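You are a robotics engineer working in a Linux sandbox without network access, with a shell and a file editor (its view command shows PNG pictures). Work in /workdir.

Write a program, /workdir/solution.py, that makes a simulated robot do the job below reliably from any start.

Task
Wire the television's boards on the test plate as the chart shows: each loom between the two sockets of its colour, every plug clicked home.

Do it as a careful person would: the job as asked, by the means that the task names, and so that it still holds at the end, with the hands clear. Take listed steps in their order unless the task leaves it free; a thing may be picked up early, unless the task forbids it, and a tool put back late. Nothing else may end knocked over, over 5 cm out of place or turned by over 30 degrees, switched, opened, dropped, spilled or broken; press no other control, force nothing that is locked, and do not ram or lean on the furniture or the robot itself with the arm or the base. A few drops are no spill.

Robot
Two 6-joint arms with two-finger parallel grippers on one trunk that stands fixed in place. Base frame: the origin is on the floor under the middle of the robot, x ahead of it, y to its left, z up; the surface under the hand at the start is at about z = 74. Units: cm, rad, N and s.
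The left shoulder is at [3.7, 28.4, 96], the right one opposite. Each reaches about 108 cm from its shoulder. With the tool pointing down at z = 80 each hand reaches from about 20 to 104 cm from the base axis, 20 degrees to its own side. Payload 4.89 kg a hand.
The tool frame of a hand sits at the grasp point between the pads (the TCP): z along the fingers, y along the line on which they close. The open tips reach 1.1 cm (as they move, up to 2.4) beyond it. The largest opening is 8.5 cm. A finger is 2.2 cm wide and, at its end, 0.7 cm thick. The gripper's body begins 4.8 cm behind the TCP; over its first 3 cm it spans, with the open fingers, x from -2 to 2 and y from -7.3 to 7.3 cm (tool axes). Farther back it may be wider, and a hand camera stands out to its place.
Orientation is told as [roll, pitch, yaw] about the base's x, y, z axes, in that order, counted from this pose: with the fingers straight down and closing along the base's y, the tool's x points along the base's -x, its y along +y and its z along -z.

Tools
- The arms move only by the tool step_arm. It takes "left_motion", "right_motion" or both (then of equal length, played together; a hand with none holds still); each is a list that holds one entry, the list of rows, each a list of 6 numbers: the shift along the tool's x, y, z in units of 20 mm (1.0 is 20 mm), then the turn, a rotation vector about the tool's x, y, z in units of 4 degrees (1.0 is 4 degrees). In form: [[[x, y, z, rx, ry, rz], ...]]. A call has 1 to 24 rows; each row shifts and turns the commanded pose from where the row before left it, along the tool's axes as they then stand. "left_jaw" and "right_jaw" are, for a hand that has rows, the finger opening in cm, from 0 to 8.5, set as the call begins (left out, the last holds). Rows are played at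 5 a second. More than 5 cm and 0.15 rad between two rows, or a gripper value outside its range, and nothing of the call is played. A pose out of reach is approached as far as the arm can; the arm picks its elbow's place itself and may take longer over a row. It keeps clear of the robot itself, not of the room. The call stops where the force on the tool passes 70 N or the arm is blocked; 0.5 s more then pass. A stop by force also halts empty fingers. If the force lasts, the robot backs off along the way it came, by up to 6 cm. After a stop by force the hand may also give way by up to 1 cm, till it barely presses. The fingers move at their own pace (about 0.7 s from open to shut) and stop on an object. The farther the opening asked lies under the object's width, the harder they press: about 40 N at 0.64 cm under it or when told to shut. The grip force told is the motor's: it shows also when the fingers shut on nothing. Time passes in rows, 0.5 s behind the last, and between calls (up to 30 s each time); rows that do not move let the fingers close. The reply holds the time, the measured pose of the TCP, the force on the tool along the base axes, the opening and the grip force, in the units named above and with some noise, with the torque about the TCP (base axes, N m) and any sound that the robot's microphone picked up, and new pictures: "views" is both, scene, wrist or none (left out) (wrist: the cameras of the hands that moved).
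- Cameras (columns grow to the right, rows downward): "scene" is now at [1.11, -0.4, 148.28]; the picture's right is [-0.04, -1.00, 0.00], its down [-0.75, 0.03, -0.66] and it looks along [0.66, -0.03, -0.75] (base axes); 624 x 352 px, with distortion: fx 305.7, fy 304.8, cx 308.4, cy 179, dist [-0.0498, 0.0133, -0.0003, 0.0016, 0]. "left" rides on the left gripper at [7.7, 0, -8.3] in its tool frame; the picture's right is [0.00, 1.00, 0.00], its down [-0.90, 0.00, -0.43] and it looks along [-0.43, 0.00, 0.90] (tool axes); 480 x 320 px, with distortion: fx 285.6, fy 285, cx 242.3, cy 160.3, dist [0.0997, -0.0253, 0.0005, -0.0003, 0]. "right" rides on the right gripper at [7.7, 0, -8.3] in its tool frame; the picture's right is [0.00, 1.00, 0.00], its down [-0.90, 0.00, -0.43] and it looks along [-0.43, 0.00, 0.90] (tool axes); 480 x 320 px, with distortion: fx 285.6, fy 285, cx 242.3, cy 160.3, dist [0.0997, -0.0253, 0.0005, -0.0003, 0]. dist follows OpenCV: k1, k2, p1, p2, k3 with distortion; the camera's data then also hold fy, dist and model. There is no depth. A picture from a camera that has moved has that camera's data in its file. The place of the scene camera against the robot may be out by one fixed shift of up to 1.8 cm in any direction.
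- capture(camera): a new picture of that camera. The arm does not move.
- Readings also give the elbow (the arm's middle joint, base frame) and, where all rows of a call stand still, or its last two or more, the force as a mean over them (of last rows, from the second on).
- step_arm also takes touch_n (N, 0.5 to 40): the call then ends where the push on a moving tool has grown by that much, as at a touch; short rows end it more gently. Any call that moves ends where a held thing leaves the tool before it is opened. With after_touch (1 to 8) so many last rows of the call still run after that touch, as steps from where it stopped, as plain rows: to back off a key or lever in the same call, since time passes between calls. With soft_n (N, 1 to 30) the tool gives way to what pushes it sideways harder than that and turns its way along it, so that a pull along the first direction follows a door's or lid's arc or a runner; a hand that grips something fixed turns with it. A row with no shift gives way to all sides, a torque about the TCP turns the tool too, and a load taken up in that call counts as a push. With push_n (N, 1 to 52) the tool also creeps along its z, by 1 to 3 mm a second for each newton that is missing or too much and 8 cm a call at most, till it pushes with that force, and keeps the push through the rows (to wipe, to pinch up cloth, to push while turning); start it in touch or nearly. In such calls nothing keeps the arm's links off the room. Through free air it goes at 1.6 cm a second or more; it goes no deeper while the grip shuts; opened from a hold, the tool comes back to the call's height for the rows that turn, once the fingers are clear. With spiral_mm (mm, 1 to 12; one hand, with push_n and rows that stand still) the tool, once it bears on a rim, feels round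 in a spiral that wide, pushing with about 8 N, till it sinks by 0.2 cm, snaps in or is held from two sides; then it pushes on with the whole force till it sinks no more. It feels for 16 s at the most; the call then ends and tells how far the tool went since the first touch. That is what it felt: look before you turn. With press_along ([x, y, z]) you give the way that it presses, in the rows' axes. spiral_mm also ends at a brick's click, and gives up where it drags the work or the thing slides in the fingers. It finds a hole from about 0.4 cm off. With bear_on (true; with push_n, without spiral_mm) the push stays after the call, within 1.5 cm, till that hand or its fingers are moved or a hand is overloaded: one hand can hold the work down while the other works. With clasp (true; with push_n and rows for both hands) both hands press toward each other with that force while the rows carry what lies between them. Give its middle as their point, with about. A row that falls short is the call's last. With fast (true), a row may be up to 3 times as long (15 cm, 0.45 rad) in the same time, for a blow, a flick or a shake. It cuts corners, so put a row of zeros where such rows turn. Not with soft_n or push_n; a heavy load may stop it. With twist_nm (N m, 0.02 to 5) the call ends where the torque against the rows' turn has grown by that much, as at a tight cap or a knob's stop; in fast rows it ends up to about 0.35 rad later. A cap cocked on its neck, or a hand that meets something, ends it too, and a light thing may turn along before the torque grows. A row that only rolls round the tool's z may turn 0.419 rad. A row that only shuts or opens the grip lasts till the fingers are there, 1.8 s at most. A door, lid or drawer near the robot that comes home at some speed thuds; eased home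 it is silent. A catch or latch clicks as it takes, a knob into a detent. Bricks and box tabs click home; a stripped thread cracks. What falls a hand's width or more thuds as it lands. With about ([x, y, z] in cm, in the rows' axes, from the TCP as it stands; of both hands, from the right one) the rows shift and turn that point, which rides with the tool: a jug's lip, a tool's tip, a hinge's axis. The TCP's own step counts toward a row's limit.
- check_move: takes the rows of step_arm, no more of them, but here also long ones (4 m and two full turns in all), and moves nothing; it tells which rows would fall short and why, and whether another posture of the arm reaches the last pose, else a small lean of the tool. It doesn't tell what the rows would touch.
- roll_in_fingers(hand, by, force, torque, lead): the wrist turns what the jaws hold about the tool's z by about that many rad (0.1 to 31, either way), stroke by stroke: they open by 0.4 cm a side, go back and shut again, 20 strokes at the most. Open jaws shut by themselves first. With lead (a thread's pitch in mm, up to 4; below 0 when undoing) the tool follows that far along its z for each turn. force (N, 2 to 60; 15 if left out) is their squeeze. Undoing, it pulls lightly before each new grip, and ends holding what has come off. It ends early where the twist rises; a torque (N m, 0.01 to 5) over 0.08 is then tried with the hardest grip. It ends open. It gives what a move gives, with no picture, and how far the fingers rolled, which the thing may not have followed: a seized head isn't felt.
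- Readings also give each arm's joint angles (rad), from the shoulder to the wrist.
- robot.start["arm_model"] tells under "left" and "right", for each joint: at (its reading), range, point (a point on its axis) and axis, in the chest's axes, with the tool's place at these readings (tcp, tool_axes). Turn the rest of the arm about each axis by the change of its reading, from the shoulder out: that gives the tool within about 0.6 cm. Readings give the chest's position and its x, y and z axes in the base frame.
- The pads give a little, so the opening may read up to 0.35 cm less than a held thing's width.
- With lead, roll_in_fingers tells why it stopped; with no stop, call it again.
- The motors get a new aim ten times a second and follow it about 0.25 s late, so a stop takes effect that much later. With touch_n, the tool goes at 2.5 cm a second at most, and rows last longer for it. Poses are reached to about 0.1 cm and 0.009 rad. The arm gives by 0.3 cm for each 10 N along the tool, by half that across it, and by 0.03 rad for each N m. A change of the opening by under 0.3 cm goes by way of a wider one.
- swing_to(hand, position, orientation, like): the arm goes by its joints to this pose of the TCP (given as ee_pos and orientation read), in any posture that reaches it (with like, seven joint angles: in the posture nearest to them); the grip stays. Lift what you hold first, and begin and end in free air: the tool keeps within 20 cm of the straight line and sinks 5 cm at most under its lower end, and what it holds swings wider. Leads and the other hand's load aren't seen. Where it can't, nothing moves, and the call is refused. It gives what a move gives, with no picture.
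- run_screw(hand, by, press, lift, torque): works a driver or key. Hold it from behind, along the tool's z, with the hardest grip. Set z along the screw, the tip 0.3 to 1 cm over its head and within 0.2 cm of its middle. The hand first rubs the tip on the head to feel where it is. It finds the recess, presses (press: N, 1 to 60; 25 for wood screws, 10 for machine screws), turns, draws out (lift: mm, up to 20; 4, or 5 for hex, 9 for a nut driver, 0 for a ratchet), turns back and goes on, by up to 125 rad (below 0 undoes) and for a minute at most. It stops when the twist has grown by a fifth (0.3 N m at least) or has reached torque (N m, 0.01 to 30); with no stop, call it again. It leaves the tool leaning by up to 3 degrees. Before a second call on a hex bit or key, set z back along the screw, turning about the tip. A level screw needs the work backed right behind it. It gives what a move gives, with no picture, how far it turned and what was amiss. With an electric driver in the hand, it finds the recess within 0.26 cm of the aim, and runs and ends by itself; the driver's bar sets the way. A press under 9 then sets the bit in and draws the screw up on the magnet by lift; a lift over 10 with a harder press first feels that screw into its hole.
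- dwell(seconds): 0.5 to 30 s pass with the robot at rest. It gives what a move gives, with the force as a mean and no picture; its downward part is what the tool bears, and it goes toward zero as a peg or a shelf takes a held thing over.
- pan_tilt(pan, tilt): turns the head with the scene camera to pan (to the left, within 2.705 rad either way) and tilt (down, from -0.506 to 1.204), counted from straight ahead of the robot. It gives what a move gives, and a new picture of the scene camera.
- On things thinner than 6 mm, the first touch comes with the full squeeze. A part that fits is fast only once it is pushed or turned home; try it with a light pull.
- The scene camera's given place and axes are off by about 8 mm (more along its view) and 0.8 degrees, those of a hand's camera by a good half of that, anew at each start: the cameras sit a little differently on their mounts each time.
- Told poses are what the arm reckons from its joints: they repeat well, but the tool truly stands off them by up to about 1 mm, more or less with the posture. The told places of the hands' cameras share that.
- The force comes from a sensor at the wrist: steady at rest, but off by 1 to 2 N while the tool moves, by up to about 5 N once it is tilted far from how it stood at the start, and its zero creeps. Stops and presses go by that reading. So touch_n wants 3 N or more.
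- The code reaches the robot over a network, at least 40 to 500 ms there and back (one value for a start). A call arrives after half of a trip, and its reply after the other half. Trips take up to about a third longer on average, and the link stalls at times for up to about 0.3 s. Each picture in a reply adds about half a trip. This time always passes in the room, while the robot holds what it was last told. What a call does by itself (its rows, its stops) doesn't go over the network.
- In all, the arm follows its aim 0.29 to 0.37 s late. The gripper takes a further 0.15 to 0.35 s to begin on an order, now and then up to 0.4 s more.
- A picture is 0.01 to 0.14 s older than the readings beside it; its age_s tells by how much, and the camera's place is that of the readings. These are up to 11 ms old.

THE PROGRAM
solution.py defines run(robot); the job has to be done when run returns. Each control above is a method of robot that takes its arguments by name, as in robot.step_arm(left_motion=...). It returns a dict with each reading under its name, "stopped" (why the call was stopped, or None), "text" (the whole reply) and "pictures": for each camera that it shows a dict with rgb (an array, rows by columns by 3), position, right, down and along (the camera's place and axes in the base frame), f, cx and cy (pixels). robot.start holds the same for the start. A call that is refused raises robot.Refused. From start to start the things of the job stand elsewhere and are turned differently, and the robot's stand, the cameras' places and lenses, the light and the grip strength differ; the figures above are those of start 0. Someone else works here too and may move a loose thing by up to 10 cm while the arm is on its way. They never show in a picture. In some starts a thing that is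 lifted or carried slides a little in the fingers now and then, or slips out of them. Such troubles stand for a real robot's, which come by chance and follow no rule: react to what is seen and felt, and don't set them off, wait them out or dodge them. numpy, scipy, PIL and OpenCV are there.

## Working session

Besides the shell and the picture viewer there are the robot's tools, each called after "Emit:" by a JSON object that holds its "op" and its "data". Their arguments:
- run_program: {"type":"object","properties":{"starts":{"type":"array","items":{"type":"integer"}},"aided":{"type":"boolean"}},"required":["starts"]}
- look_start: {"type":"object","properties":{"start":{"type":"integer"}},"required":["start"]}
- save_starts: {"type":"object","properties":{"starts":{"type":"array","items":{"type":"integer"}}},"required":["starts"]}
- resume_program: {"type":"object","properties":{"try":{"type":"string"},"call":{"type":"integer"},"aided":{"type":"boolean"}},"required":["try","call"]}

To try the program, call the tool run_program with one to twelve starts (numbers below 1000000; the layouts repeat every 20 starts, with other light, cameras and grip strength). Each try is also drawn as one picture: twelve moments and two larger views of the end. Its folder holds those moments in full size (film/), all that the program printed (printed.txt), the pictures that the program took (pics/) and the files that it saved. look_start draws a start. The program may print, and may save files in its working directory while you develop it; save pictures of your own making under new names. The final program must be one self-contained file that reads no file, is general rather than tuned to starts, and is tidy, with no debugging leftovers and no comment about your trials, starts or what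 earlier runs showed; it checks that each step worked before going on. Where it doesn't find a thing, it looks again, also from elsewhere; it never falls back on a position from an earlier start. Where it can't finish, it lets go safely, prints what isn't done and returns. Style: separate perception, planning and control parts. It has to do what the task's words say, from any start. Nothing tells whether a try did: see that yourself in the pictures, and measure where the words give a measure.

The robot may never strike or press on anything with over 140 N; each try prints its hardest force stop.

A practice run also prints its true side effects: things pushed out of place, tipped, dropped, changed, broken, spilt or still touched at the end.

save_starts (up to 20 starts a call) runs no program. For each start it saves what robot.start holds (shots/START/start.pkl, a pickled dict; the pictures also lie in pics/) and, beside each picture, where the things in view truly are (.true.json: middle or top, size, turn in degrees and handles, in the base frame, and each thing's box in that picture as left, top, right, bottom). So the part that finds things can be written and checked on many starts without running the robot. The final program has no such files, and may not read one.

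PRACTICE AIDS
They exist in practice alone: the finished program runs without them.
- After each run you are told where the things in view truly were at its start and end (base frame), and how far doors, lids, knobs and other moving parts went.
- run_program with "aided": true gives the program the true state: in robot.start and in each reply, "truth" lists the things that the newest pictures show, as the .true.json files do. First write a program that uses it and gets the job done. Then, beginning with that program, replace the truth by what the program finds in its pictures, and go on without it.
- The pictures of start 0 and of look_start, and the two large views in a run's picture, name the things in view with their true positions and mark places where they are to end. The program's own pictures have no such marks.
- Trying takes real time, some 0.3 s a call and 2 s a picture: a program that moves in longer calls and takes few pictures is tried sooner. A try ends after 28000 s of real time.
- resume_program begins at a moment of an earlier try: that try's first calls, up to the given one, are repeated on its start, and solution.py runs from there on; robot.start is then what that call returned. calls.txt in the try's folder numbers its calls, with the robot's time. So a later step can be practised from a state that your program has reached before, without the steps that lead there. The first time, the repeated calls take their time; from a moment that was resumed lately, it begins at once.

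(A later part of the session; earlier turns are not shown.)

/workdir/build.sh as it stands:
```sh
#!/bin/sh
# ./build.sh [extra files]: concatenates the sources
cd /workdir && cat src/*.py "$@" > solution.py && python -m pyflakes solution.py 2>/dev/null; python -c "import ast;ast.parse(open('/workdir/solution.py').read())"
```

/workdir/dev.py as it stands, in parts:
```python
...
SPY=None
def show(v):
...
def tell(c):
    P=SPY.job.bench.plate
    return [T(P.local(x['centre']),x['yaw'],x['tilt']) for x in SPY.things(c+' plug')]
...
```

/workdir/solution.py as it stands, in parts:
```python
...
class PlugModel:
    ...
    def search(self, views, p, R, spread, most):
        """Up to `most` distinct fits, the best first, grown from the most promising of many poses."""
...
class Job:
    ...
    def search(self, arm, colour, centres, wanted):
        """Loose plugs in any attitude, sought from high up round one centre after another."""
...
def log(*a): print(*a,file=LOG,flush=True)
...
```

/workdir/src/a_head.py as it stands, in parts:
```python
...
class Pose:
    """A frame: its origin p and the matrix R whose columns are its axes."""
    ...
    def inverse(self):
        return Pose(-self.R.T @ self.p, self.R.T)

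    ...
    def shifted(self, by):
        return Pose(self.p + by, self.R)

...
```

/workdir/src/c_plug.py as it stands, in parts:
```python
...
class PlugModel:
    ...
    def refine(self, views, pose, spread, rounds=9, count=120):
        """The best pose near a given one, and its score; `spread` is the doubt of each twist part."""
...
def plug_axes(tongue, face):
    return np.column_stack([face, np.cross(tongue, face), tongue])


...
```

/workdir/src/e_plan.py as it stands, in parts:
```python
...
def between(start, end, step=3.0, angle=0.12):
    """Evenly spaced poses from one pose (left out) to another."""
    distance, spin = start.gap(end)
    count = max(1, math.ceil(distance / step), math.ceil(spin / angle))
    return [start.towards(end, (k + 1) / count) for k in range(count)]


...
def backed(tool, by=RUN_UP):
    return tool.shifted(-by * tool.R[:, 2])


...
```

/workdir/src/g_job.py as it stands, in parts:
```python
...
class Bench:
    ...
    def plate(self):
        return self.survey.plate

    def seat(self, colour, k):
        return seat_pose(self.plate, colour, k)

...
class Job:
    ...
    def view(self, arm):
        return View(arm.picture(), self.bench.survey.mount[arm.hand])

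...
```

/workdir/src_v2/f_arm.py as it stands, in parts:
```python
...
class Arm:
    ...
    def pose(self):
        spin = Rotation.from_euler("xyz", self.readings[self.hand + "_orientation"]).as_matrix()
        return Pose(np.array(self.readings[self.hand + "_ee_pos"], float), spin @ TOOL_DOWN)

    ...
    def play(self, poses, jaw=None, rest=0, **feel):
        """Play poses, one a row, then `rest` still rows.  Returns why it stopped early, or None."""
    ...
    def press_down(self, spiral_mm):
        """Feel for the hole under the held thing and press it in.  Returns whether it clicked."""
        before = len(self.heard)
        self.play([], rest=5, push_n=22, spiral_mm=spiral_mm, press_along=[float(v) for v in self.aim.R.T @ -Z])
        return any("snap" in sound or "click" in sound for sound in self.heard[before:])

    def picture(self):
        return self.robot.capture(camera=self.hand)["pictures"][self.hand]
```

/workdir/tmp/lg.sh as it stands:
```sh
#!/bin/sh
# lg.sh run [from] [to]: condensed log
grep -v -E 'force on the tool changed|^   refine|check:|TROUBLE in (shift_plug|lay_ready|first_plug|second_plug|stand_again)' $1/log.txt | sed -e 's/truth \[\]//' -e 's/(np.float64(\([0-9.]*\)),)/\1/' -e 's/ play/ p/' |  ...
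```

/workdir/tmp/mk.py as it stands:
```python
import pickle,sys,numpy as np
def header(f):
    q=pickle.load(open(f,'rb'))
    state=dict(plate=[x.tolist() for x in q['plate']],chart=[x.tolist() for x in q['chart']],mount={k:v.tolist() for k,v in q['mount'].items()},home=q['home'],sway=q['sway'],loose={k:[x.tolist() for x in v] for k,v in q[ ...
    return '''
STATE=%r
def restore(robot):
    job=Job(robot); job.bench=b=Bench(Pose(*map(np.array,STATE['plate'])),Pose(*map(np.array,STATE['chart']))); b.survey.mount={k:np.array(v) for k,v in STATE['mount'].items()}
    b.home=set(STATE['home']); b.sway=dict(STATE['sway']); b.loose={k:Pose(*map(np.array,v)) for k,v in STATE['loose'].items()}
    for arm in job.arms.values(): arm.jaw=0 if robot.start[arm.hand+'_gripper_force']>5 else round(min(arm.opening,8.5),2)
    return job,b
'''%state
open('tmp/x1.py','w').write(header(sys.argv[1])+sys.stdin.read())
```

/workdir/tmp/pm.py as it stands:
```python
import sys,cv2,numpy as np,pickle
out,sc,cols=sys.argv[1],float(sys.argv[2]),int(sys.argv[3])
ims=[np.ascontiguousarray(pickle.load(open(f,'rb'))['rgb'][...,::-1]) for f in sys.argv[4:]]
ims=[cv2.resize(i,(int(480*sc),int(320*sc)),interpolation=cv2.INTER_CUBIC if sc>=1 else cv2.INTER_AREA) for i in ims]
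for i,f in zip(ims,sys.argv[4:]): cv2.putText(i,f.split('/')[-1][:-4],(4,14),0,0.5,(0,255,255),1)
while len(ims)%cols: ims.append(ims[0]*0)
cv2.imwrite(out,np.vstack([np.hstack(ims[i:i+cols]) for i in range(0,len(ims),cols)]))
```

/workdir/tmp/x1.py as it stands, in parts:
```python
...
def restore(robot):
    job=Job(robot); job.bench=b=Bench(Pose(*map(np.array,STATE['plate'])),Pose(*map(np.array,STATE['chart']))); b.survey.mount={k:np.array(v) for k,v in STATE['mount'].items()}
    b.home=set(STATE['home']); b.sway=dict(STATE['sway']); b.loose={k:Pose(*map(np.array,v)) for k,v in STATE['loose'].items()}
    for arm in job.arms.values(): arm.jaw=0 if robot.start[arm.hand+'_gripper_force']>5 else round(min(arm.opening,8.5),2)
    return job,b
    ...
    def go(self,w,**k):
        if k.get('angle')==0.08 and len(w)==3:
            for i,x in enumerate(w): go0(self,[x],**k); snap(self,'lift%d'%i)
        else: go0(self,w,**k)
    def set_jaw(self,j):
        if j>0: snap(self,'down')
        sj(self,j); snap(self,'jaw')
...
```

View /workdir/tmp/m.png

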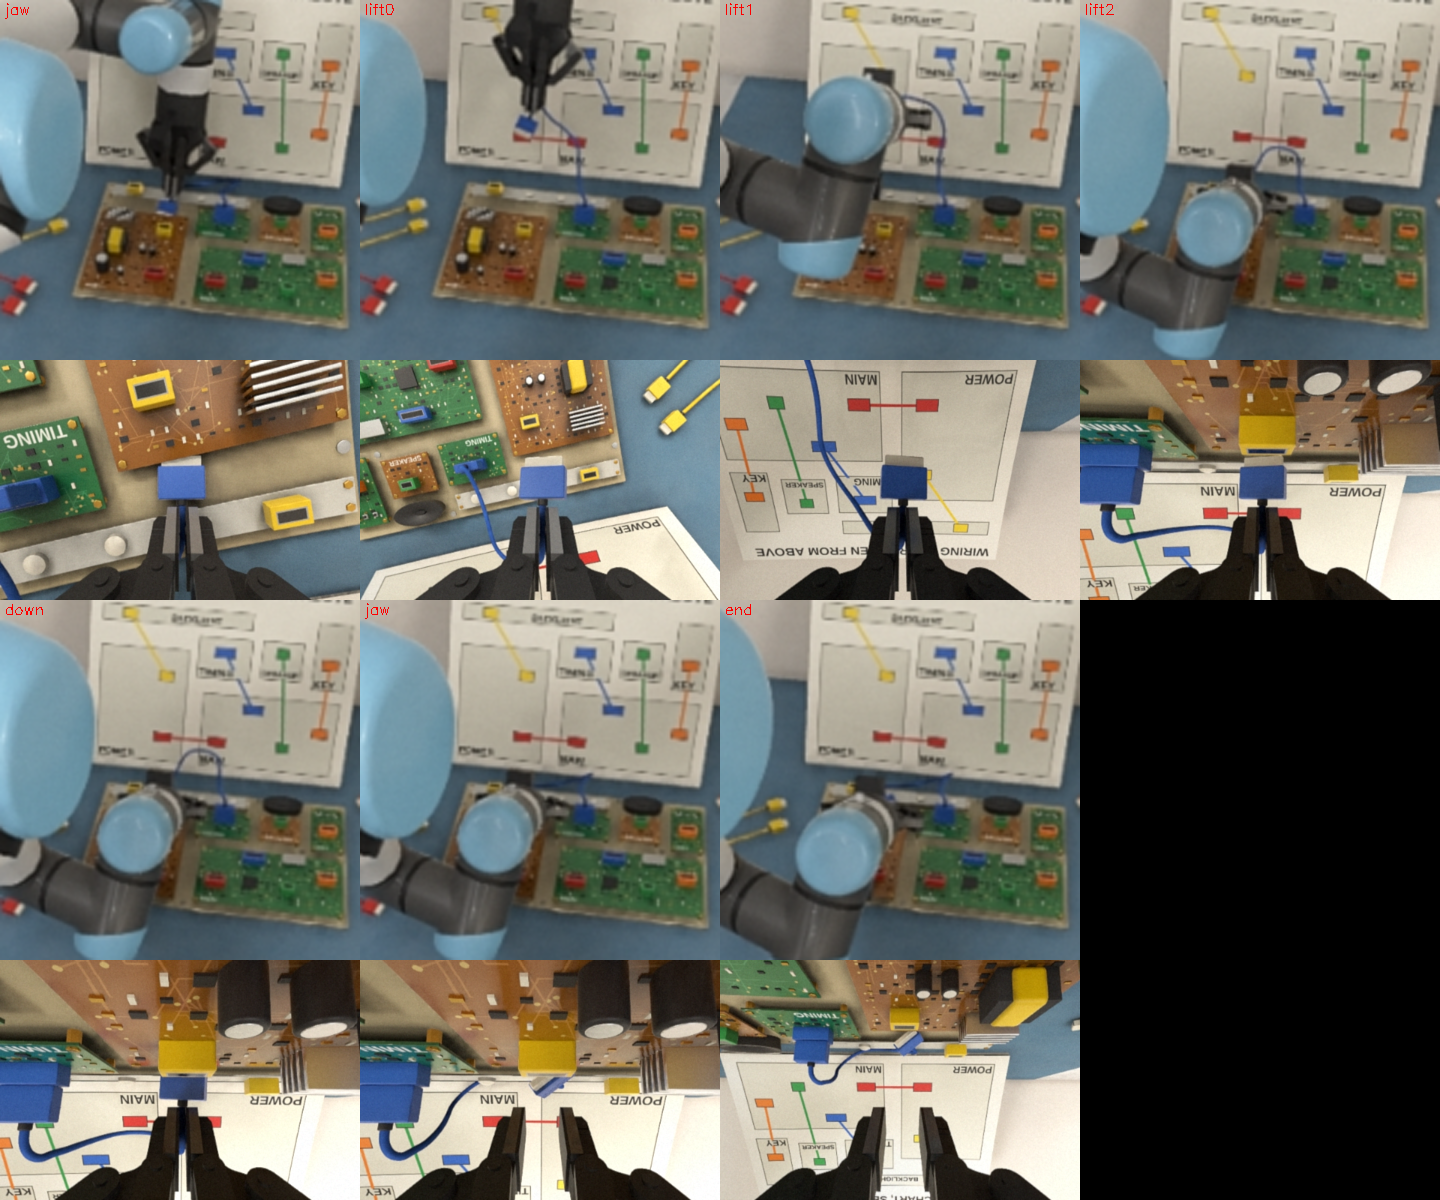

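```bash
cd /workdir && for r in runs/0[2-4]*_start*; do [ -f $r/log.txt ] || continue; python3 - $r <<'E'
import sys,re
r=sys.argv[1]; L=open(r+'/log.txt').read().split('\n')
st=None
for i,l in enumerate(L):
    if 'first_plug blue' in l: on=True; st='?'
    if st and 'plan_first' in l: m=re.search(r'\] (\([^)]*\))',l); st=m.group(1) if m else st
    if st and 'look_closely ->' in l and 'blue' in ''.join(L[max(0,i-3):i]):
        print(r[5:],st,l.strip()[16:90]); st=None
E
done; grep -n "^STANDS" -A1 runs/041_start38/solution.py runs/036*27/solution.py runs/044_start38/solution.py; cut -c1-200 runs/044_start38/log.txt | head -30; cat runs/044_start38/solution.py | tail -22 | cut -c1-200
```

```text
021_start0 (0, 8.5) [P([5.65 8.37 1.95] a[0.01 0 -1.00] n[-0.99 0.16 -0.01]) [. .]]
021_start18 (0, 8.5) [P([6.44 7.56 1.31] a[-0.78 0.49 -0.40] n[-0.31 0.25 0.92]) [. .]]
024_start1 (0, 8.5) [P([5.57 8.28 2.00] a[-0.12 0 -0.99] n[0.99 -0.02 -0.12]) [. .]]
024_start2 (0, 8.5) [P([5.37 8.30 2.04] a[-0.05 0.01 -1.00] n[-0.99 0.10 0.05]) [. .]]
024_start3 (0, 8.5) [P([5.75 8.24 1.88] a[-0.13 -0.01 -0.99] n[-0.99 0.06 0.13]) [. . .]]
024_start4 (0, 8.5) [P([5.68 8.29 1.94] a[0.02 0.02 -1.00] n[0.99 -0.14 0.01]) [. .]]
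024_start5 (0, 8.5) [P([5.63 8.21 1.92] a[0.03 0 -1.00] n[-1.00 0.08 -0.03]) [. .]]
024_start6 (0, 8.5) [P([5.37 8.55 2.08] a[-0.18 0.01 -0.98] n[0.97 -0.15 -0.18]) [. .]]
036_start27 (0.3, 8.5) [P([5.62 8.40 1.95] a[0.04 0.01 -1.00] n[-1.00 0.03 -0.04]) [. .]]
036_start28 (0.3, 8.5) [P([5.63 8.33 1.98] a[-0.15 0 -0.99] n[0.99 -0.06 -0.15]) [. .]]
036_start29 (0.3, 8.5) [P([5.63 8.28 1.95] a[0.04 0.01 -1.00] n[1.00 -0.05 0.03]) [. .]]
036_start30 (0.3, 8.5) [P([5.92 8.22 1.87] a[0.02 0 -1.00] n[1.00 -0.09 0.02]) [. .]]
038_start31 (1.5, 8.2) [P([7.03 7.93 1.87] a[0.27 -0.04 -0.96] n[-0.96 0.11 -0.27]) [. .]]
038_start32 (1.5, 8.2) [P([6.44 7.92 2.00] a[0.30 -0.01 -0.95] n[0.95 -0.07 0.30]) [. .]]
038_start33 (1.5, 8.2) [P([6.60 7.88 1.98] a[0.28 -0.03 -0.96] n[-0.96 0.07 -0.28]) [. .]]
038_start34 (1.5, 8.2) [P([6.93 7.98 1.91] a[0.30 -0.05 -0.95] n[-0.95 0.09 -0.30]) [. .]]
runs/041_start38/solution.py:710:STANDS = {"blue": ((-1.0, 8.0),), "green": ((-2.8, -6.5),), "orange": ((0, -8.8),),
runs/041_start38/solution.py-711-          "yellow": ((0, 8.5), (0, -8.0)), "red": ((-0.3, -9.0),)}
--
runs/036_start27/solution.py:665:STANDS = {"blue": ((0.3, 8.5),), "green": ((0.3, -8.0),), "orange": ((0, -8.8),),
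runs/036_start27/solution.py-666-          "yellow": ((0, 8.5), (0, -8.0)), "red": ((-0.3, -9.0),)}
--
runs/044_start38/solution.py:710:STANDS = {"blue": ((0.7, 8.3),), "green": ((0, -13.2),), "orange": ((0, -8.8),),
runs/044_start38/solution.py-711-          "yellow": ((0, 8.5), (0, -8.0)), "red": ((-0.3, -9.0),)}
[0] second_plug blue
[0] look_closely right blue [72.11 11.33 76.10]
   look_closely -> [P([3.83 8.23 1.99] a[-0.91 0.41 -0.11] n[-0.09 0.06 0.99]) [. .]]
   truth [[4.95 -0.56 3.26] y-180 t3, [3.88 8.14 1.96] y142 t85]
      [7] check: right hand would fall short: row 2, 3, 4, 5, 6 (row 2: joint 3 at its end (1 is at the shoulder); short by 4.7 cm and 0.541 rad; another posture of the arm reac
[7] stand_again blue P([3.83 8.23 1.99] a[-0.91 0.41 -0.11] n[-0.09 0.06 0.99]) P([5.00 -0.50 3.32] a[0 0 -1.00] n[-1.00 0 0]) P([-2.50 -5.50 3.32] a[0 0 -1.00] n[-1.00 0 0])
[7] shift_plug P([5.70 7.80 1.95] a[0 0 -1.00] n[-1.00 0 0]) ()
      [8] check: right hand would fall short: row 2, 3, 4, 5, 6 (row 2: joint 3 at its end (1 is at the shoulder); short by 7.0 cm and 0.681 rad; another posture of the arm reac
      [9] check: right hand would fall short: row 2, 3, 4, 5, 6 (row 2: joint 3 at its end (1 is at the shoulder); short by 6.9 cm and 0.681 rad; another posture of the arm reac
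[11] close_on right P([3.83 8.23 1.99] a[-0.91 0.41 -0.11] n[-0.09 0.06 0.99]) G(slant35 at[0.22 -0.08 -2.55] play0.55 c0.43)
   TROUBLE in close_on the fingers shut to 0.00 cm on a width of 0.40 cm
   TROUBLE in shift_plug the fingers shut to 0.00 cm on a width of 0.40 cm
   TROUBLE in stand_again the fingers shut to 0.00 cm on a width of 0.40 cm
   TROUBLE in second_plug the fingers shut to 0.00 cm on a width of 0.40 cm
[14] let_go
   way_out 3 [2.33 6.43 4.76] tool z [-0.34 0.44 -0.83]
      [16] ['right hand out of reach, approached as far as the arm can: row 9 (row 9: joint 3 at its end (1 is at the shoulder); short by 1.3 cm and 0.0 rad)']
[16] second_plug blue
[16] look_closely right blue [72.25 12.28 76.03]
   look_closely -> [P([3.87 8.66 1.92] a[-0.85 0.53 -0.01] n[-0.01 0.01 1.00]) [. .]]
   truth [[4.95 -0.56 3.26] y180 t4, [3.98 8.54 1.86] y30 t90]
[22] stand_again blue P([3.87 8.66 1.92] a[-0.85 0.53 -0.01] n[-0.01 0.01 1.00]) P([5.00 -0.50 3.32] a[0 0 -1.00] n[-1.00 0 0]) P([-2.50 -5.50 3.32] a[0 0 -1.00] n[-1.00 0 0])
[22] shift_plug P([5.70 7.80 1.95] a[0 0 -1.00] n[-1.00 0 0]) ()
      [23] check: right hand would fall short: row 2, 3, 4, 5 (row 2: joint 3 at its end (1 is at the shoulder); short by 3.8 cm and 0.419 rad; another posture of the arm reaches
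[25] close_on right P([3.87 8.66 1.92] a[-0.85 0.53 -0.01] n[-0.01 0.01 1.00]) G(slant35 at[0.22 -0.08 -2.55] play0.55 c0.43)
   opening 0.39 off [-0.08 -0.01 0.05]
   truth [[4.95 -0.56 3.26] y-180 t5, [6.18 8.14 1.26] y168 t72]
[33] second_plug blue
[33] look_closely right blue [74.12 11.86 75.99]
   look_closely -> [P([6.17 8.17 1.23] a[-0.92 0.22 -0.34] n[0.33 -0.09 -0.94]) [. .]]
    return r
PlugModel.refine=_refine
_init=Job.__init__
def _jinit(self,robot): _init(self,robot); SPY.job=self
Job.__init__=_jinit
_run=run
def run(robot):
    global SPY
    SPY=Spy(robot); t=_time.time()
    try: _run(SPY)
    finally: log('real time %.0f s'%(_time.time()-t))

STATE={'plate': [[68.44497303333067, 4.045123153180324, 74.03960504693904], [[0.999996672093488, -0.002579884096119588, 0.0], [0.002579884096119588, 0.999996672093488, 0.0], [0.0, 0.0, 1.0000000000000
def restore(robot):
    job=Job(robot); job.bench=b=Bench(Pose(*map(np.array,STATE['plate'])),Pose(*map(np.array,STATE['chart']))); b.survey.mount={k:np.array(v) for k,v in STATE['mount'].items()}
    b.home=set(STATE['home']); b.sway=dict(STATE['sway']); b.loose={k:Pose(*map(np.array,v)) for k,v in STATE['loose'].items()}
    for arm in job.arms.values(): arm.jaw=0 if robot.start[arm.hand+'_gripper_force']>5 else round(min(arm.opening,8.5),2)
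    return job,b
def _run(robot):
    job,b=restore(robot)
    job.wire('blue')
    log('END',b.empty('blue'),tell('blue'))
```

```bash
cd /workdir && W=190 tmp/lg.sh runs/021_start18 | head -120; for r in runs/041_start3*; do echo $r; grep -m1 -A1 'look_closely right blue' $r/log.txt | cut -c1-150; done
```

```text
[0] find_bench
   plate [68.42 3.93 73.95] 0.17 chart [17.40 2.90 0] rms 0.27 [10, 4, 5, 5, 9, 4, 5, 6]
[20] first_plug blue
   plan_first P([1.58 -27.83 0.50] a[0.25 0.97 0] n[0 0 1.00]) twin [0 2.90 0.12] (0, 8.5) None
[22] lay_ready right blue [P([1.58 -27.83 0.50] a[0.25 0.97 0] n[0 0 1.00]) P([4.42 -28.43 0.50] a[0.02 1.00 0] n[0 0 1.00])] [0 8.50]
[23] shift_plug right blue P([4.42 -28.43 0.50] a[0.02 1.00 0] n[0 0 1.00]) P([7.39 -29.31 0.50] a[0.25 0.97 0] n[0 0 1.00]) .
[25] close_on right P([4.42 -28.43 0.50] a[0.02 1.00 0] n[0 0 1.00]) G(slant0 at[-0.40 0 -2.75] p0.55 c0.00)
   opening 0.36 off [0.11 0.13 -0.06]
   shift_plug -> True
[32] first_plug blue
   plan_first P([1.57 -27.82 0.50] a[0.25 0.97 0] n[0 0 1.00]) twin [0 6.09 0] (0, 8.5) swing 0 top 23
   plan_first P([1.55 -27.85 0.50] a[0.25 0.97 0] n[0 0 1.00]) twin [0 6.14 0.04] (0, 8.5) swing 0 top 23
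[40] close_on right P([1.55 -27.85 0.50] a[0.25 0.97 0] n[0 0 1.00]) G(slant55 at[0.40 0 0.04] p0.65 c0.10)
   opening 2.79 off [0.05 0.09 0.01]
[47] plug_in right blue 0 G(slant55 at[0.40 0 0.04] p0.65 c0.10)
   press (4,) True went [-0.18 -0.10 -0.94] force [-1.60 -1.20 0.50] opening 2.79
[53] second_plug blue
[53] look_closely right blue [73.39 11.95 75.80]
   look_closely -> [P([6.44 7.56 1.31] a[-0.78 0.49 -0.40] n[-0.31 0.25 0.92]) [. .]]
   truth [[4.98 -0.45 3.35] y179 t4, [6.50 7.65 1.35] y148 t67]
[60] shift_plug right blue P([6.44 7.56 1.31] a[-0.78 0.49 -0.40] n[-0.31 0.25 0.92]) P([5.00 8.00 1.85] a[0 0 -1.00] n[-1.00 0 0]) .
   shift_plug -> False
[60] recover
[60] second_plug blue
[60] look_closely right blue [74.83 11.51 75.26]
   look_closely -> [P([6.46 7.53 1.31] a[-0.78 0.49 -0.40] n[0.31 -0.25 -0.92]) [. .]]
   truth [[4.98 -0.45 3.35] y179 t4, [6.50 7.65 1.35] y148 t67]
[67] shift_plug right blue P([6.46 7.53 1.31] a[-0.78 0.49 -0.40] n[0.31 -0.25 -0.92]) P([5.00 8.00 1.85] a[0 0 -1.00] n[-1.00 0 0]) .
   shift_plug -> False
[67] recover
[67] second_plug blue
[67] look_closely right blue [74.86 11.48 75.26]
   look_closely -> [P([6.44 7.54 1.33] a[-0.77 0.49 -0.40] n[0.32 -0.25 -0.91]) [. .]]
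   truth [[4.98 -0.45 3.35] y179 t4, [6.50 7.65 1.35] y148 t67]
[74] shift_plug right blue P([6.44 7.54 1.33] a[-0.77 0.49 -0.40] n[0.32 -0.25 -0.91]) P([5.00 8.00 1.85] a[0 0 -1.00] n[-1.00 0 0]) .
   shift_plug -> False
[74] recover
[74] second_plug blue
[74] look_closely right blue [74.84 11.49 75.27]
   look_closely -> [P([6.45 7.54 1.35] a[-0.78 0.49 -0.40] n[-0.31 0.25 0.92]) [. .]]
   truth [[4.98 -0.45 3.35] y179 t4, [6.50 7.65 1.35] y148 t67]
[81] shift_plug right blue P([6.45 7.54 1.35] a[-0.78 0.49 -0.40] n[-0.31 0.25 0.92]) P([5.00 8.00 1.85] a[0 0 -1.00] n[-1.00 0 0]) .
   shift_plug -> False
[81] recover
[81] first_plug green
   plan_first P([-5.88 -24.89 0.50] a[-0.73 0.69 0] n[0 0 1.00]) twin [0 -4.60 0.34] (0.3, -8.0) swing 0 top 23
   plan_first P([-5.83 -24.97 0.50] a[-0.74 0.67 0] n[0 0 1.00]) twin [0 -4.57 0.41] (0.3, -8.0) swing 0 top 23
[89] close_on right P([-5.83 -24.97 0.50] a[-0.74 0.67 0] n[0 0 1.00]) G(slant55 at[0.40 0 0.04] p0.65 c0.10)
   opening 1.47 off [0.12 0.04 0.02]
[96] plug_in right green 0 G(slant55 at[0.40 0 0.04] p0.65 c0.10)
   press (4,) True went [-0.18 0.04 -1.00] force [0 0.20 0.60] opening 1.47
[102] second_plug green
[102] look_closely right green [74.27 -13.05 76.75]
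   look_closely -> [P([6.14 -17.36 3.18] a[-0.09 -0.02 -1.00] n[-0.96 -0.27 0.09]) [. .]]
   truth [[6.13 -17.25 3.25] y-178 t5, [5.56 -8.95 3.25] y-180 t1]
[112] close_on right P([6.19 -17.35 3.18] a[-0.07 -0.01 -1.00] n[-1.00 -0.06 0.07]) G(slant55 at[0.25 0 -0.52] p0.65 c0.19)
   opening 1.51 off [0.04 0.02 -0.01]
[116] plug_in right green 1 G(slant55 at[0.25 0 -0.52] p0.65 c0.19)
   press (4,) True went [-0.03 0.07 -1.00] force [-1.70 0.90 0.30] opening 1.51
[122] first_plug orange
   plan_first P([13.44 -22.35 0.50] a[-0.49 0.87 0] n[0 0 1.00]) twin [0 -4.60 -0.05] (0, -8.8) None
[124] lay_ready right orange [P([13.44 -22.35 0.50] a[-0.49 0.87 0] n[0 0 1.00]) P([9.45 -24.63 0.50] a[-0.47 0.88 0] n[0 0 1.00])] [0 -8.80]
[125] shift_plug right orange P([9.45 -24.63 0.50] a[-0.47 0.88 0] n[0 0 1.00]) P([7.88 -23.37 0.50] a[-0.26 0.97 0] n[0 0 1.00]) .
   shift_plug -> False
[125] shift_plug right orange P([13.44 -22.35 0.50] a[-0.49 0.87 0] n[0 0 1.00]) P([13.00 -22.00 0.50] a[-0.26 0.97 0] n[0 0 1.00]) .
   shift_plug -> False
[125] first_plug orange
   plan_first P([13.44 -22.35 0.50] a[-0.49 0.87 0] n[0 0 1.00]) twin [0 -4.60 -0.04] (0, -8.8) None
[127] lay_ready right orange [P([13.44 -22.35 0.50] a[-0.49 0.87 0] n[0 0 1.00]) P([9.45 -24.63 0.50] a[-0.48 0.88 0] n[0 0 1.00])] [0 -8.80]
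[128] shift_plug right orange P([9.45 -24.63 0.50] a[-0.48 0.88 0] n[0 0 1.00]) P([7.88 -23.37 0.50] a[-0.26 0.97 0] n[0 0 1.00]) .
   shift_plug -> False
[128] shift_plug right orange P([13.44 -22.35 0.50] a[-0.49 0.87 0] n[0 0 1.00]) P([13.00 -22.00 0.50] a[-0.26 0.97 0] n[0 0 1.00]) .
   shift_plug -> False
[128] first_plug orange
   plan_first P([13.44 -22.36 0.50] a[-0.49 0.87 0] n[0 0 1.00]) twin [0 -4.60 -0.04] (0, -8.8) None
[130] lay_ready right orange [P([13.44 -22.36 0.50] a[-0.49 0.87 0] n[0 0 1.00]) P([9.45 -24.63 0.50] a[-0.47 0.88 0] n[0 0 1.00])] [0 -8.80]
[131] shift_plug right orange P([9.45 -24.63 0.50] a[-0.47 0.88 0] n[0 0 1.00]) P([7.88 -23.37 0.50] a[-0.26 0.97 0] n[0 0 1.00]) .
   shift_plug -> False
[131] shift_plug right orange P([13.44 -22.36 0.50] a[-0.49 0.87 0] n[0 0 1.00]) P([13.00 -22.00 0.50] a[-0.26 0.97 0] n[0 0 1.00]) .
   shift_plug -> False
[131] first_plug orange
   plan_first P([13.44 -22.36 0.50] a[-0.49 0.87 0] n[0 0 1.00]) twin [0 -4.60 -0.05] (0, -8.8) None
[133] lay_ready right orange [P([13.44 -22.36 0.50] a[-0.49 0.87 0] n[0 0 1.00]) P([9.45 -24.64 0.50] a[-0.48 0.88 0] n[0 0 1.00])] [0 -8.80]
[134] shift_plug right orange P([9.45 -24.64 0.50] a[-0.48 0.88 0] n[0 0 1.00]) P([7.88 -23.37 0.50] a[-0.26 0.97 0] n[0 0 1.00]) .
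   shift_plug -> False
[134] shift_plug right orange P([13.44 -22.36 0.50] a[-0.49 0.87 0] n[0 0 1.00]) P([13.00 -22.00 0.50] a[-0.26 0.97 0] n[0 0 1.00]) .
   shift_plug -> False
[134] first_plug orange
   plan_first P([13.44 -22.35 0.50] a[-0.49 0.87 0] n[0 0 1.00]) twin [0 -4.60 -0.04] (0, -8.8) None
[136] lay_ready right orange [P([13.44 -22.35 0.50] a[-0.49 0.87 0] n[0 0 1.00]) P([9.45 -24.63 0.50] a[-0.48 0.88 0] n[0 0 1.00])] [0 -8.80]
[137] shift_plug right orange P([9.45 -24.63 0.50] a[-0.48 0.88 0] n[0 0 1.00]) P([7.88 -23.37 0.50] a[-0.26 0.97 0] n[0 0 1.00]) .
   shift_plug -> False
[137] shift_plug right orange P([13.44 -22.35 0.50] a[-0.49 0.87 0] n[0 0 1.00]) P([13.00 -22.00 0.50] a[-0.26 0.97 0] n[0 0 1.00]) .
   shift_plug -> False
[137] first_plug orange
   plan_first P([13.45 -22.36 0.50] a[-0.49 0.87 0] n[0 0 1.00]) twin [0 -4.60 -0.05] (0, -8.8) None
[139] lay_ready right orange [P([13.45 -22.36 0.50] a[-0.49 0.87 0] n[0 0 1.00]) P([9.45 -24.64 0.50] a[-0.48 0.88 0] n[0 0 1.00])] [0 -8.80]
[140] shift_plug right orange P([9.45 -24.64 0.50] a[-0.48 0.88 0] n[0 0 1.00]) P([7.88 -23.37 0.50] a[-0.26 0.97 0] n[0 0 1.00]) .
   shift_plug -> False
[140] shift_plug right orange P([13.45 -22.36 0.50] a[-0.49 0.87 0] n[0 0 1.00]) P([13.00 -22.00 0.50] a[-0.26 0.97 0] n[0 0 1.00]) .
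   shift_plug -> False
[140] first_plug yellow
   plan_first P([5.48 25.69 0.50] a[0.54 -0.84 0] n[0 0 1.00]) twin [0 4.51 -1.11] (0, 8.5) swing 0 top 23
   plan_first P([5.45 25.70 0.50] a[0.53 -0.85 0] n[0 0 1.00]) twin [0 4.52 -1.09] (0, 8.5) swing 0 top 23
[149] close_on left P([5.45 25.70 0.50] a[0.53 -0.85 0] n[0 0 1.00]) G(slant55 at[0.40 0 0.04] p0.50 c0.14)
   opening 1.81 off [-0.30 0.12 0.06]
[156] plug_in left yellow 0 G(slant55 at[0.40 0 0.04] p0.50 c0.14)
   press (4,) True went [-0.07 0.02 -1.18] force [1.10 0.80 3.40] opening 1.81
[162] second_plug yellow
[162] look_closely left yellow [77.75 26.46 75.30]
   look_closely -> [P([9.50 22.83 1.41] a[0.02 0 -1.00] n[-1.00 0.05 -0.02]) [. .]]
   truth [[9.55 22.94 1.35] y179 t0, [9.52 14.04 3.35] y-179 t2]
[172] close_on left P([9.51 22.82 1.40] a[0.03 0 -1.00] n[-1.00 0.02 -0.03]) G(slant55 at[0.25 0 -0.07] p0.65 c0.06)
   opening 1.81 off [0.02 0.05 -0.06]
[176] plug_in left yellow 1 G(slant55 at[0.25 0 -0.07] p0.65 c0.06)
   press (4,) True went [-0.07 -0.09 -0.99] force [-0.30 0.80 2.40] opening 1.81
[182] first_plug red
   plan_first P([-15.05 26.28 0.50] a[-0.21 -0.98 0] n[0 0 1.00]) twin [0 -3.66 -0.24] (0, -9.0) swing 0 top 24
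   plan_first P([-14.93 26.39 0.50] a[-0.21 -0.98 0] n[0 0 1.00]) twin [0 -3.70 -0.25] (0, -9.0) swing 0 top 24
[190] close_on left P([-14.93 26.39 0.50] a[-0.21 -0.98 0] n[0 0 1.00]) G(slant55 at[0.25 0 -0.77] p0.50 c0.31)
runs/041_start35
[42] look_closely right blue [62.52 11.48 76.82]
   refine 0.59 by [0 -0.01 0] [0 0 0] P([4.84 7.77 2.87] a[-0.22 -0.02 -0.97] n[-0.97 0.09 0.22]) truth []
runs/041_start36
[42] look_closely right blue [77.47 6.52 76.84]
   refine 0.65 by [0 0 0] [0 0 0] P([4.73 7.81 2.77] a[-0.19 0.01 -0.98] n[-0.98 0.07 0.19]) truth []
runs/041_start37
[52] look_closely right blue [77.37 16.55 76.78]
   refine 0.67 by [0 0 0] [0 0 0] P([4.61 7.92 2.79] a[-0.26 0.01 -0.97] n[-0.96 0.06 0.26]) truth []
runs/041_start38
[24] look_closely right blue [72.85 -24.36 74.54]
   refine 0.69 by [0 0 0] [0 0 0] P([1.64 -27.96 0.55] a[0.27 0.96 -0.10] n[0 -0.11 -0.99]) truth []
```

```bash
cd /workdir && cat > tmp/st.sh <<'EE'
#!/bin/sh
python3 tmp/mk.py runs/046_start38/p027_lift2.pkl <<E
def _run(robot):
    job,b=restore(robot); c='blue'; arm=job.arms['left']
    t=arm.aim.shifted(b.plate.R@[$1-0.7,$2-8.3,0])
    arm.go([t],step=1); arm.play(between(arm.aim,t.shifted(-1.05*Z),0.3),touch_n=6)
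    arm.picture(); print('down',tell(c))
    arm.set_jaw(1.9); arm.picture(); print('open',tell(c))
    arm.go([backed(arm.aim,6)],step=1.2,rest=10); arm.picture(); print('back',tell(c))
E
./build.sh dev.py tmp/x1.py
EE
sh tmp/st.sh 0.7 6.0
```

```text
(no output)
```

Emit:
{"op": "resume_program", "data": {"try": "046_start38", "call": 395, "aided": true}}

```text
start 38: the program ran to its end; ended at 659 s after 7 calls; force stops 0; side effects: none; picture: runs/047_start38/film.png
truly, at the start (base frame, cm): red loom middle [57.3, 38.0, 74.3]; red plug middle [53.5, 30.3, 74.5], turned 65.0 degrees; red plug middle [57.2, 29.8, 74.5], turned -58.0 degrees; yellow loom middle [67.6, 36.1, 74.3]; yellow plug middle [69.6, 28.2, 74.5], turned -79.0 degrees; yellow plug middle [74.0, 29.7, 74.5], turned 129.0 degrees; blue loom middle [70.5, -32.4, 74.4]; blue plug middle [70.1, -23.9, 74.6], turned 76.0 degrees; blue plug middle [73.0, -24.5, 74.5], turned 76.0 degrees; green loom middle [64.8, -28.6, 74.5]; green plug middle [58.0, -22.9, 74.5], turned 54.0 degrees; green plug middle [62.1, -20.8, 74.5], turned 34.0 degrees; orange loom middle [84.1, -26.7, 74.3]; orange plug middle [78.0, -20.7, 74.5], turned 41.0 degrees; orange plug middle [81.9, -18.4, 74.5], turned -86.0 degrees; wiring chart middle [94.7, 6.8, 87.3], turned -90.0 degrees
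truly, at the end (base frame, cm): red plug middle [53.5, 30.3, 74.5], turned 65.0 degrees; blue loom middle [79.7, 5.9, 76.9]; blue plug middle [73.4, 3.5, 77.3], turned 180.0 degrees; blue plug middle [75.1, 10.1, 75.9], turned 119.0 degrees; green loom middle [69.4, -31.6, 74.3]; green plug middle [62.1, -27.0, 74.5], turned 15.0 degrees; green plug middle [65.3, -24.3, 74.5], turned 114.0 degrees; orange loom middle [84.1, -26.7, 74.3]; orange plug middle [78.0, -20.7, 74.5], turned 41.0 degrees; orange plug middle [81.9, -18.4, 74.5], turned -86.0 degrees; wiring chart middle [94.7, 6.8, 87.3], turned -90.0 degrees
down [[4.95 -0.56 3.26] y180 t4, [5.87 5.54 1.96] y-152 t3]
open [[4.95 -0.56 3.26] y180 t4, [6.67 6.04 1.86] y119 t90]
back [[4.95 -0.56 3.26] y180 t4, [6.67 6.04 1.86] y119 t90]
```

```bash
cd /workdir && W=200 tmp/lg.sh runs/041_start38 1 24; ls runs/041_start38/ | head -30; python3 tmp/pm.py tmp/m.png 1.0 3 $(ls runs/041_start38/p0[2-6]*.pkl | head -9)
```

```text
[0] find_bench
   plate [68.44 4.05 74.04] 0.15 chart [17.70 2.60 0] rms 0.27 [9, 3, 5, 5, 9, 4, 5, 5]
[20] first_plug blue
[23] lay_ready right blue [P([1.47 -27.85 0.50] a[0.24 0.97 0] n[0 0 1.00]) P([4.33 -28.42 0.50] a[0.02 1.00 0] n[0 0 1.00])] [-1.00 8.00]
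[24] look_closely right blue [72.85 -24.36 74.54]
   look_closely -> [P([4.47 -28.49 0.50] a[0 1.00 0] n[0 0 1.00]) [. .]]
[30] shift_plug P([7.00 -29.50 0.50] a[0 1.00 0] n[0 0 1.00]) 0.0
[32] close_on right P([4.47 -28.49 0.50] a[0 1.00 0] n[0 0 1.00]) G(slant0 at[-0.40 0 -2.75] p0.55 c0.32)
   opening 0.31 off [-0.09 -0.02 -0.08]
[39] look_closely right blue [69.98 -23.80 74.54]
   look_closely -> [P([1.61 -27.92 0.51] a[0.26 0.96 -0.10] n[0.03 0.10 0.99]) [. .]]
[45] shift_plug P([1.00 -29.50 0.50] a[0 1.00 0] n[0 0 1.00]) 0.0
[47] close_on right P([1.61 -27.92 0.51] a[0.26 0.96 -0.10] n[0.03 0.10 0.99]) G(slant50 at[0.44 0 -2.36] p0.35 c0.57)
   opening 0.31 off [-0.09 0.11 -0.26]
[54] first_plug blue
   plan_first P([0.84 -29.32 0.50] a[0.10 1.00 0] n[0 0 1.00]) twin [0 6.04 0.04] (-1.0, 8.0) swing 0 top 23
   plan_first P([0.89 -29.26 0.50] a[0.09 1.00 0] n[0 0 1.00]) twin [0 6.08 -0.10] (-1.0, 8.0) swing 0 top 23
[63] close_on right P([0.89 -29.26 0.50] a[0.09 1.00 0] n[0 0 1.00]) G(slant55 at[0.40 0 0.04] p0.65 c0.12)
   opening 2.81 off [-0.21 -0.15 -0.01]
[70] plug_in right blue 0 G(slant55 at[0.40 0 0.04] p0.65 c0.12)
   press (4,) True went [-0.09 0.03 -0.96] force [1.10 0.20 0.30] opening 2.81
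[76] second_plug blue
[76] look_closely right blue [72.43 11.56 76.89]
   look_closely -> [P([6.51 7.80 1.33] a[-0.70 0.54 -0.47] n[-0.39 0.27 0.88]) [. .]]
calls.txt
film
film.png
log.txt
p003_find_bench.pkl
p005_find_bench.pkl
p007_find_bench.pkl
p009_find_bench.pkl
p011_find_bench.pkl
p014_find_bench.pkl
p016_find_bench.pkl
p018_find_bench.pkl
p020_find_bench.pkl
p023_look_over.pkl
p027_b_look_closely.pkl
p030_b_look_closely.pkl
p042_b_look_closely.pkl
p045_b_look_closely.pkl
p057_look_over.pkl
p061_b_first_plug.pkl
p072_b_plug_in.pkl
p079_b_look_closely.pkl
p082_b_look_closely.pkl
p1000_b_look_closely.pkl
p1004_b_look_closely.pkl
p1007_b_look_closely.pkl
p100_b_look_closely.pkl
p1011_b_look_closely.pkl
p1015_b_look_closely.pkl
p1018_b_look_closely.pkl
```

View /workdir/tmp/m.png

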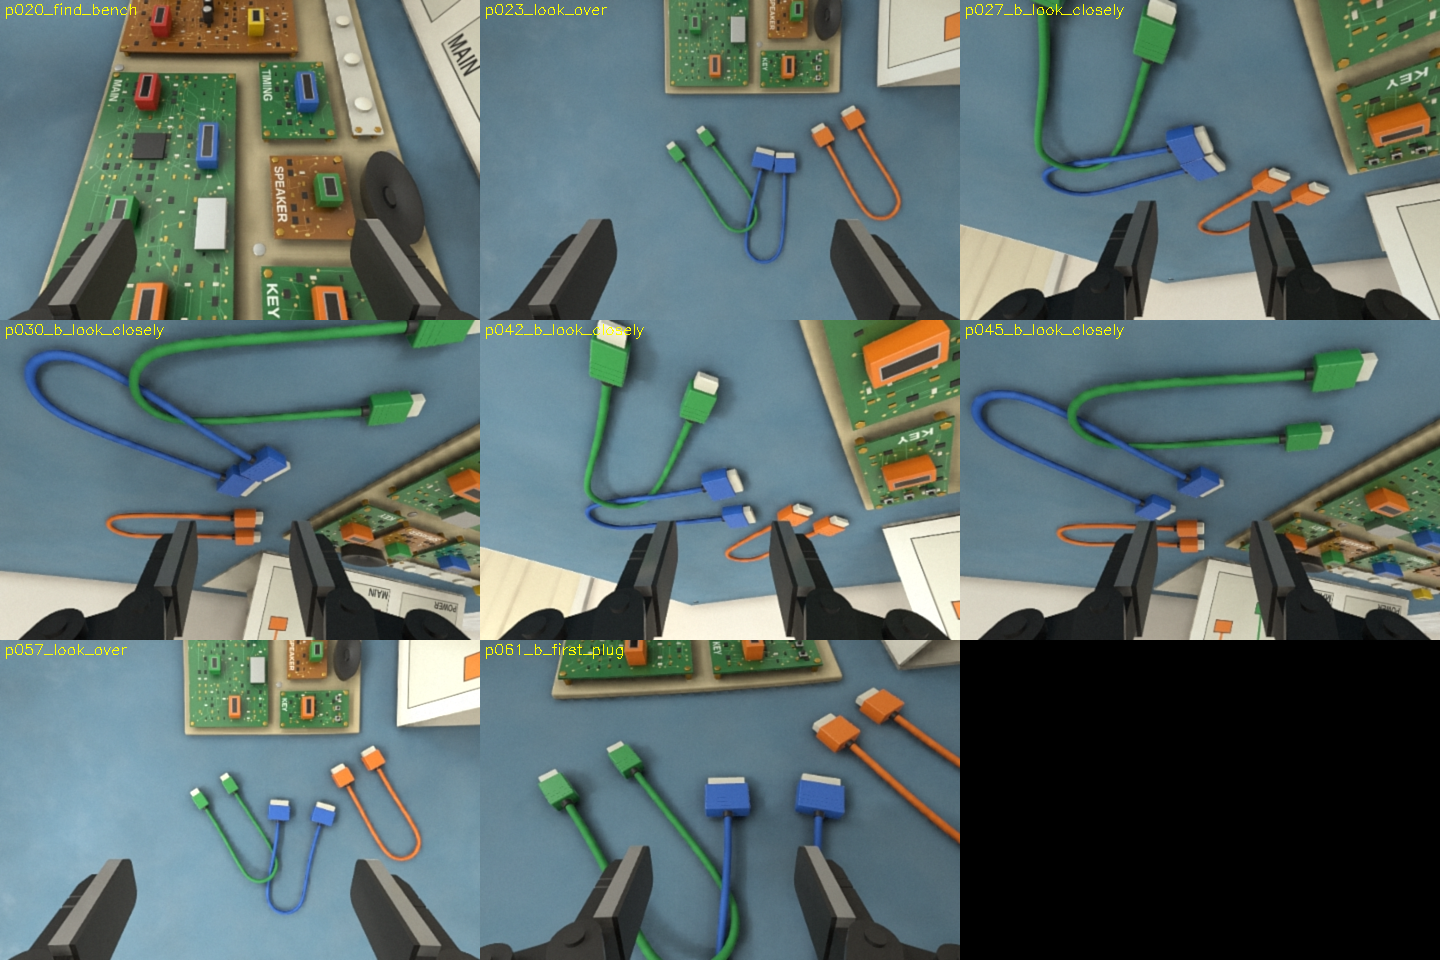

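```bash
cd /workdir && sh tmp/st.sh 2.1 8.0
```

```text
(no output)
```

Emit:
{"op": "resume_program", "data": {"try": "046_start38", "call": 395, "aided": true}}

```text
start 38: the program ran to its end; ended at 659 s after 7 calls; force stops 0; side effects: none; picture: runs/048_start38/film.png
truly, at the start (base frame, cm): red loom middle [57.3, 38.0, 74.3]; red plug middle [53.5, 30.3, 74.5], turned 65.0 degrees; red plug middle [57.2, 29.8, 74.5], turned -58.0 degrees; yellow loom middle [67.6, 36.1, 74.3]; yellow plug middle [69.6, 28.2, 74.5], turned -79.0 degrees; yellow plug middle [74.0, 29.7, 74.5], turned 129.0 degrees; blue loom middle [70.5, -32.4, 74.4]; blue plug middle [70.1, -23.9, 74.6], turned 76.0 degrees; blue plug middle [73.0, -24.5, 74.5], turned 76.0 degrees; green loom middle [64.8, -28.6, 74.5]; green plug middle [58.0, -22.9, 74.5], turned 54.0 degrees; green plug middle [62.1, -20.8, 74.5], turned 34.0 degrees; orange loom middle [84.1, -26.7, 74.3]; orange plug middle [78.0, -20.7, 74.5], turned 41.0 degrees; orange plug middle [81.9, -18.4, 74.5], turned -86.0 degrees; wiring chart middle [94.7, 6.8, 87.3], turned -90.0 degrees
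truly, at the end (base frame, cm): red loom middle [57.3, 38.0, 74.3]; red plug middle [53.5, 30.3, 74.5], turned 65.0 degrees; yellow plug middle [69.6, 28.2, 74.5], turned -79.0 degrees; yellow plug middle [74.0, 29.7, 74.5], turned 129.0 degrees; blue loom middle [79.7, 6.4, 76.9]; blue plug middle [73.4, 3.5, 77.3], turned 180.0 degrees; blue plug middle [75.1, 11.5, 75.9], turned 117.0 degrees; green loom middle [69.4, -31.6, 74.3]; green plug middle [62.1, -27.0, 74.5], turned 15.0 degrees; green plug middle [65.3, -24.3, 74.5], turned 114.0 degrees; orange loom middle [84.1, -26.7, 74.3]; orange plug middle [78.0, -20.7, 74.5], turned 41.0 degrees; orange plug middle [81.9, -18.4, 74.5], turned -86.0 degrees; wiring chart middle [94.7, 6.8, 87.3], turned -90.0 degrees
down [[4.95 -0.56 3.26] y180 t4, [7.27 7.54 1.96] y-171 t1]
open [[4.95 -0.56 3.26] y180 t4, [6.67 7.44 1.86] y117 t85]
back [[4.95 -0.56 3.26] y180 t4, [6.67 7.44 1.86] y117 t85]
```

```bash
cd /workdir && python3 tmp/mk.py runs/046_start38/p027_lift2.pkl <<'E'
def _run(robot):
    job,b=restore(robot); c='blue'; arm=job.arms['left']; seat=b.seat(c,1)
    plug=b.plate@Pose(np.array([5.7,7.8,2.95]),plug_axes(-Z,-X))
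    held=arm.aim.inverse()@plug
    def snap(t):
        SPY.tag=t; v=job.view(arm); robot.capture(camera='scene'); print(t,tell(c),arm.force,arm.opening,show(arm.pose@held)); return v
    snap('a')
    arm.go([plug.shifted(7*Z)@held.inverse(),seat.shifted(6.5*Z)@held.inverse(),seat.shifted(2.5*Z)@held.inverse()],step=1.2,rest=3)
    v=snap('hover')
    seen,score=job.models[c].refine([v],arm.pose@held,(0.1,0.15,0.1,0.12,0.1,0.15)); print(show(seen),score)
    held=arm.pose.inverse()@seen
    arm.go([seat.shifted(0.9*Z)@held.inverse()],step=1,rest=2)
    snap('low')
    print(arm.press_down(4))
    snap('pressed')
    arm.set_jaw(1.9); snap('open')
    arm.go([backed(arm.aim,6)],step=1.2,rest=10); snap('back')
E
./build.sh dev.py tmp/x1.py
```

```text
(no output)
```

Emit:
{"op": "resume_program", "data": {"try": "046_start38", "call": 395, "aided": true}}

```text
start 38: the program ran to its end; ended at 688 s after 18 calls; force stops 0; side effects: blue loom is still touched; picture: runs/049_start38/film.png
truly, at the start (base frame, cm): red loom middle [57.3, 38.0, 74.3]; red plug middle [53.5, 30.3, 74.5], turned 65.0 degrees; red plug middle [57.2, 29.8, 74.5], turned -58.0 degrees; yellow loom middle [67.6, 36.1, 74.3]; yellow plug middle [69.6, 28.2, 74.5], turned -79.0 degrees; yellow plug middle [74.0, 29.7, 74.5], turned 129.0 degrees; blue loom middle [70.5, -32.4, 74.4]; blue plug middle [70.1, -23.9, 74.6], turned 76.0 degrees; blue plug middle [73.0, -24.5, 74.5], turned 76.0 degrees; green loom middle [64.8, -28.6, 74.5]; green plug middle [58.0, -22.9, 74.5], turned 54.0 degrees; green plug middle [62.1, -20.8, 74.5], turned 34.0 degrees; orange loom middle [84.1, -26.7, 74.3]; orange plug middle [78.0, -20.7, 74.5], turned 41.0 degrees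; orange plug middle [81.9, -18.4, 74.5], turned -86.0 degrees; wiring chart middle [94.7, 6.8, 87.3], turned -90.0 degrees
truly, at the end (base frame, cm): blue loom middle [68.3, 6.3, 83.1]; blue plug middle [73.4, 3.5, 77.3], turned -180.0 degrees; blue plug middle [61.7, -0.6, 80.9], turned -93.0 degrees; green loom middle [69.4, -31.6, 74.3]; green plug middle [62.1, -27.0, 74.5], turned 15.0 degrees; green plug middle [65.3, -24.3, 74.5], turned 114.0 degrees; orange loom middle [84.1, -26.7, 74.3]; orange plug middle [78.0, -20.7, 74.5], turned 41.0 degrees; orange plug middle [81.9, -18.4, 74.5], turned -86.0 degrees; wiring chart middle [94.7, 6.8, 87.3], turned -90.0 degrees
a [[4.95 -0.56 3.26] y180 t4, [5.78 7.84 2.96] y-162 t1] [0.10 2.40 1.40] 0.31 P([5.70 7.80 2.95] a[0 0 -1.00] n[-1.00 0 0])
hover [[4.95 -0.56 3.26] y-180 t4, [-2.56 -5.34 5.66] y-87 t6] [-0.20 2.50 0.70] 0.31 P([-2.48 -5.45 5.67] a[0 0 -1.00] n[-1.00 0 0])
P([-2.58 -5.20 5.62] a[0.17 0.13 -0.98] n[-0.99 -0.02 -0.17]) 0.3718186247470922
low [[4.95 -0.56 3.26] y-180 t4, [-2.56 -5.54 4.16] y-81 t14] [0.20 2.00 1.00] 0.31 P([-2.50 -5.46 4.08] a[0 0 -1.00] n[-1.00 0 0])
False
pressed [[4.95 -0.56 3.26] y-180 t3, [-2.46 -5.64 3.86] y-69 t4] [-1.10 1.50 22.60] 0.31 P([-2.31 -5.51 3.35] a[0.08 -0.04 -1.00] n[-1.00 0.01 -0.08])
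open [[4.95 -0.56 3.26] y-180 t3, [-2.46 -5.24 3.96] y-72 t11] [0 1.80 1.20] 1.91 P([-2.38 -5.53 3.59] a[0.09 -0.04 -0.99] n[-1.00 0.01 -0.09])
back [[4.95 -0.56 3.26] y-180 t3, [-6.76 -4.63 6.86] y-93 t20] [0.30 1.60 1.20] 1.91 P([-6.88 -4.56 6.08] a[0.06 -0.03 -1.00] n[-1.00 0.01 -0.06])
```

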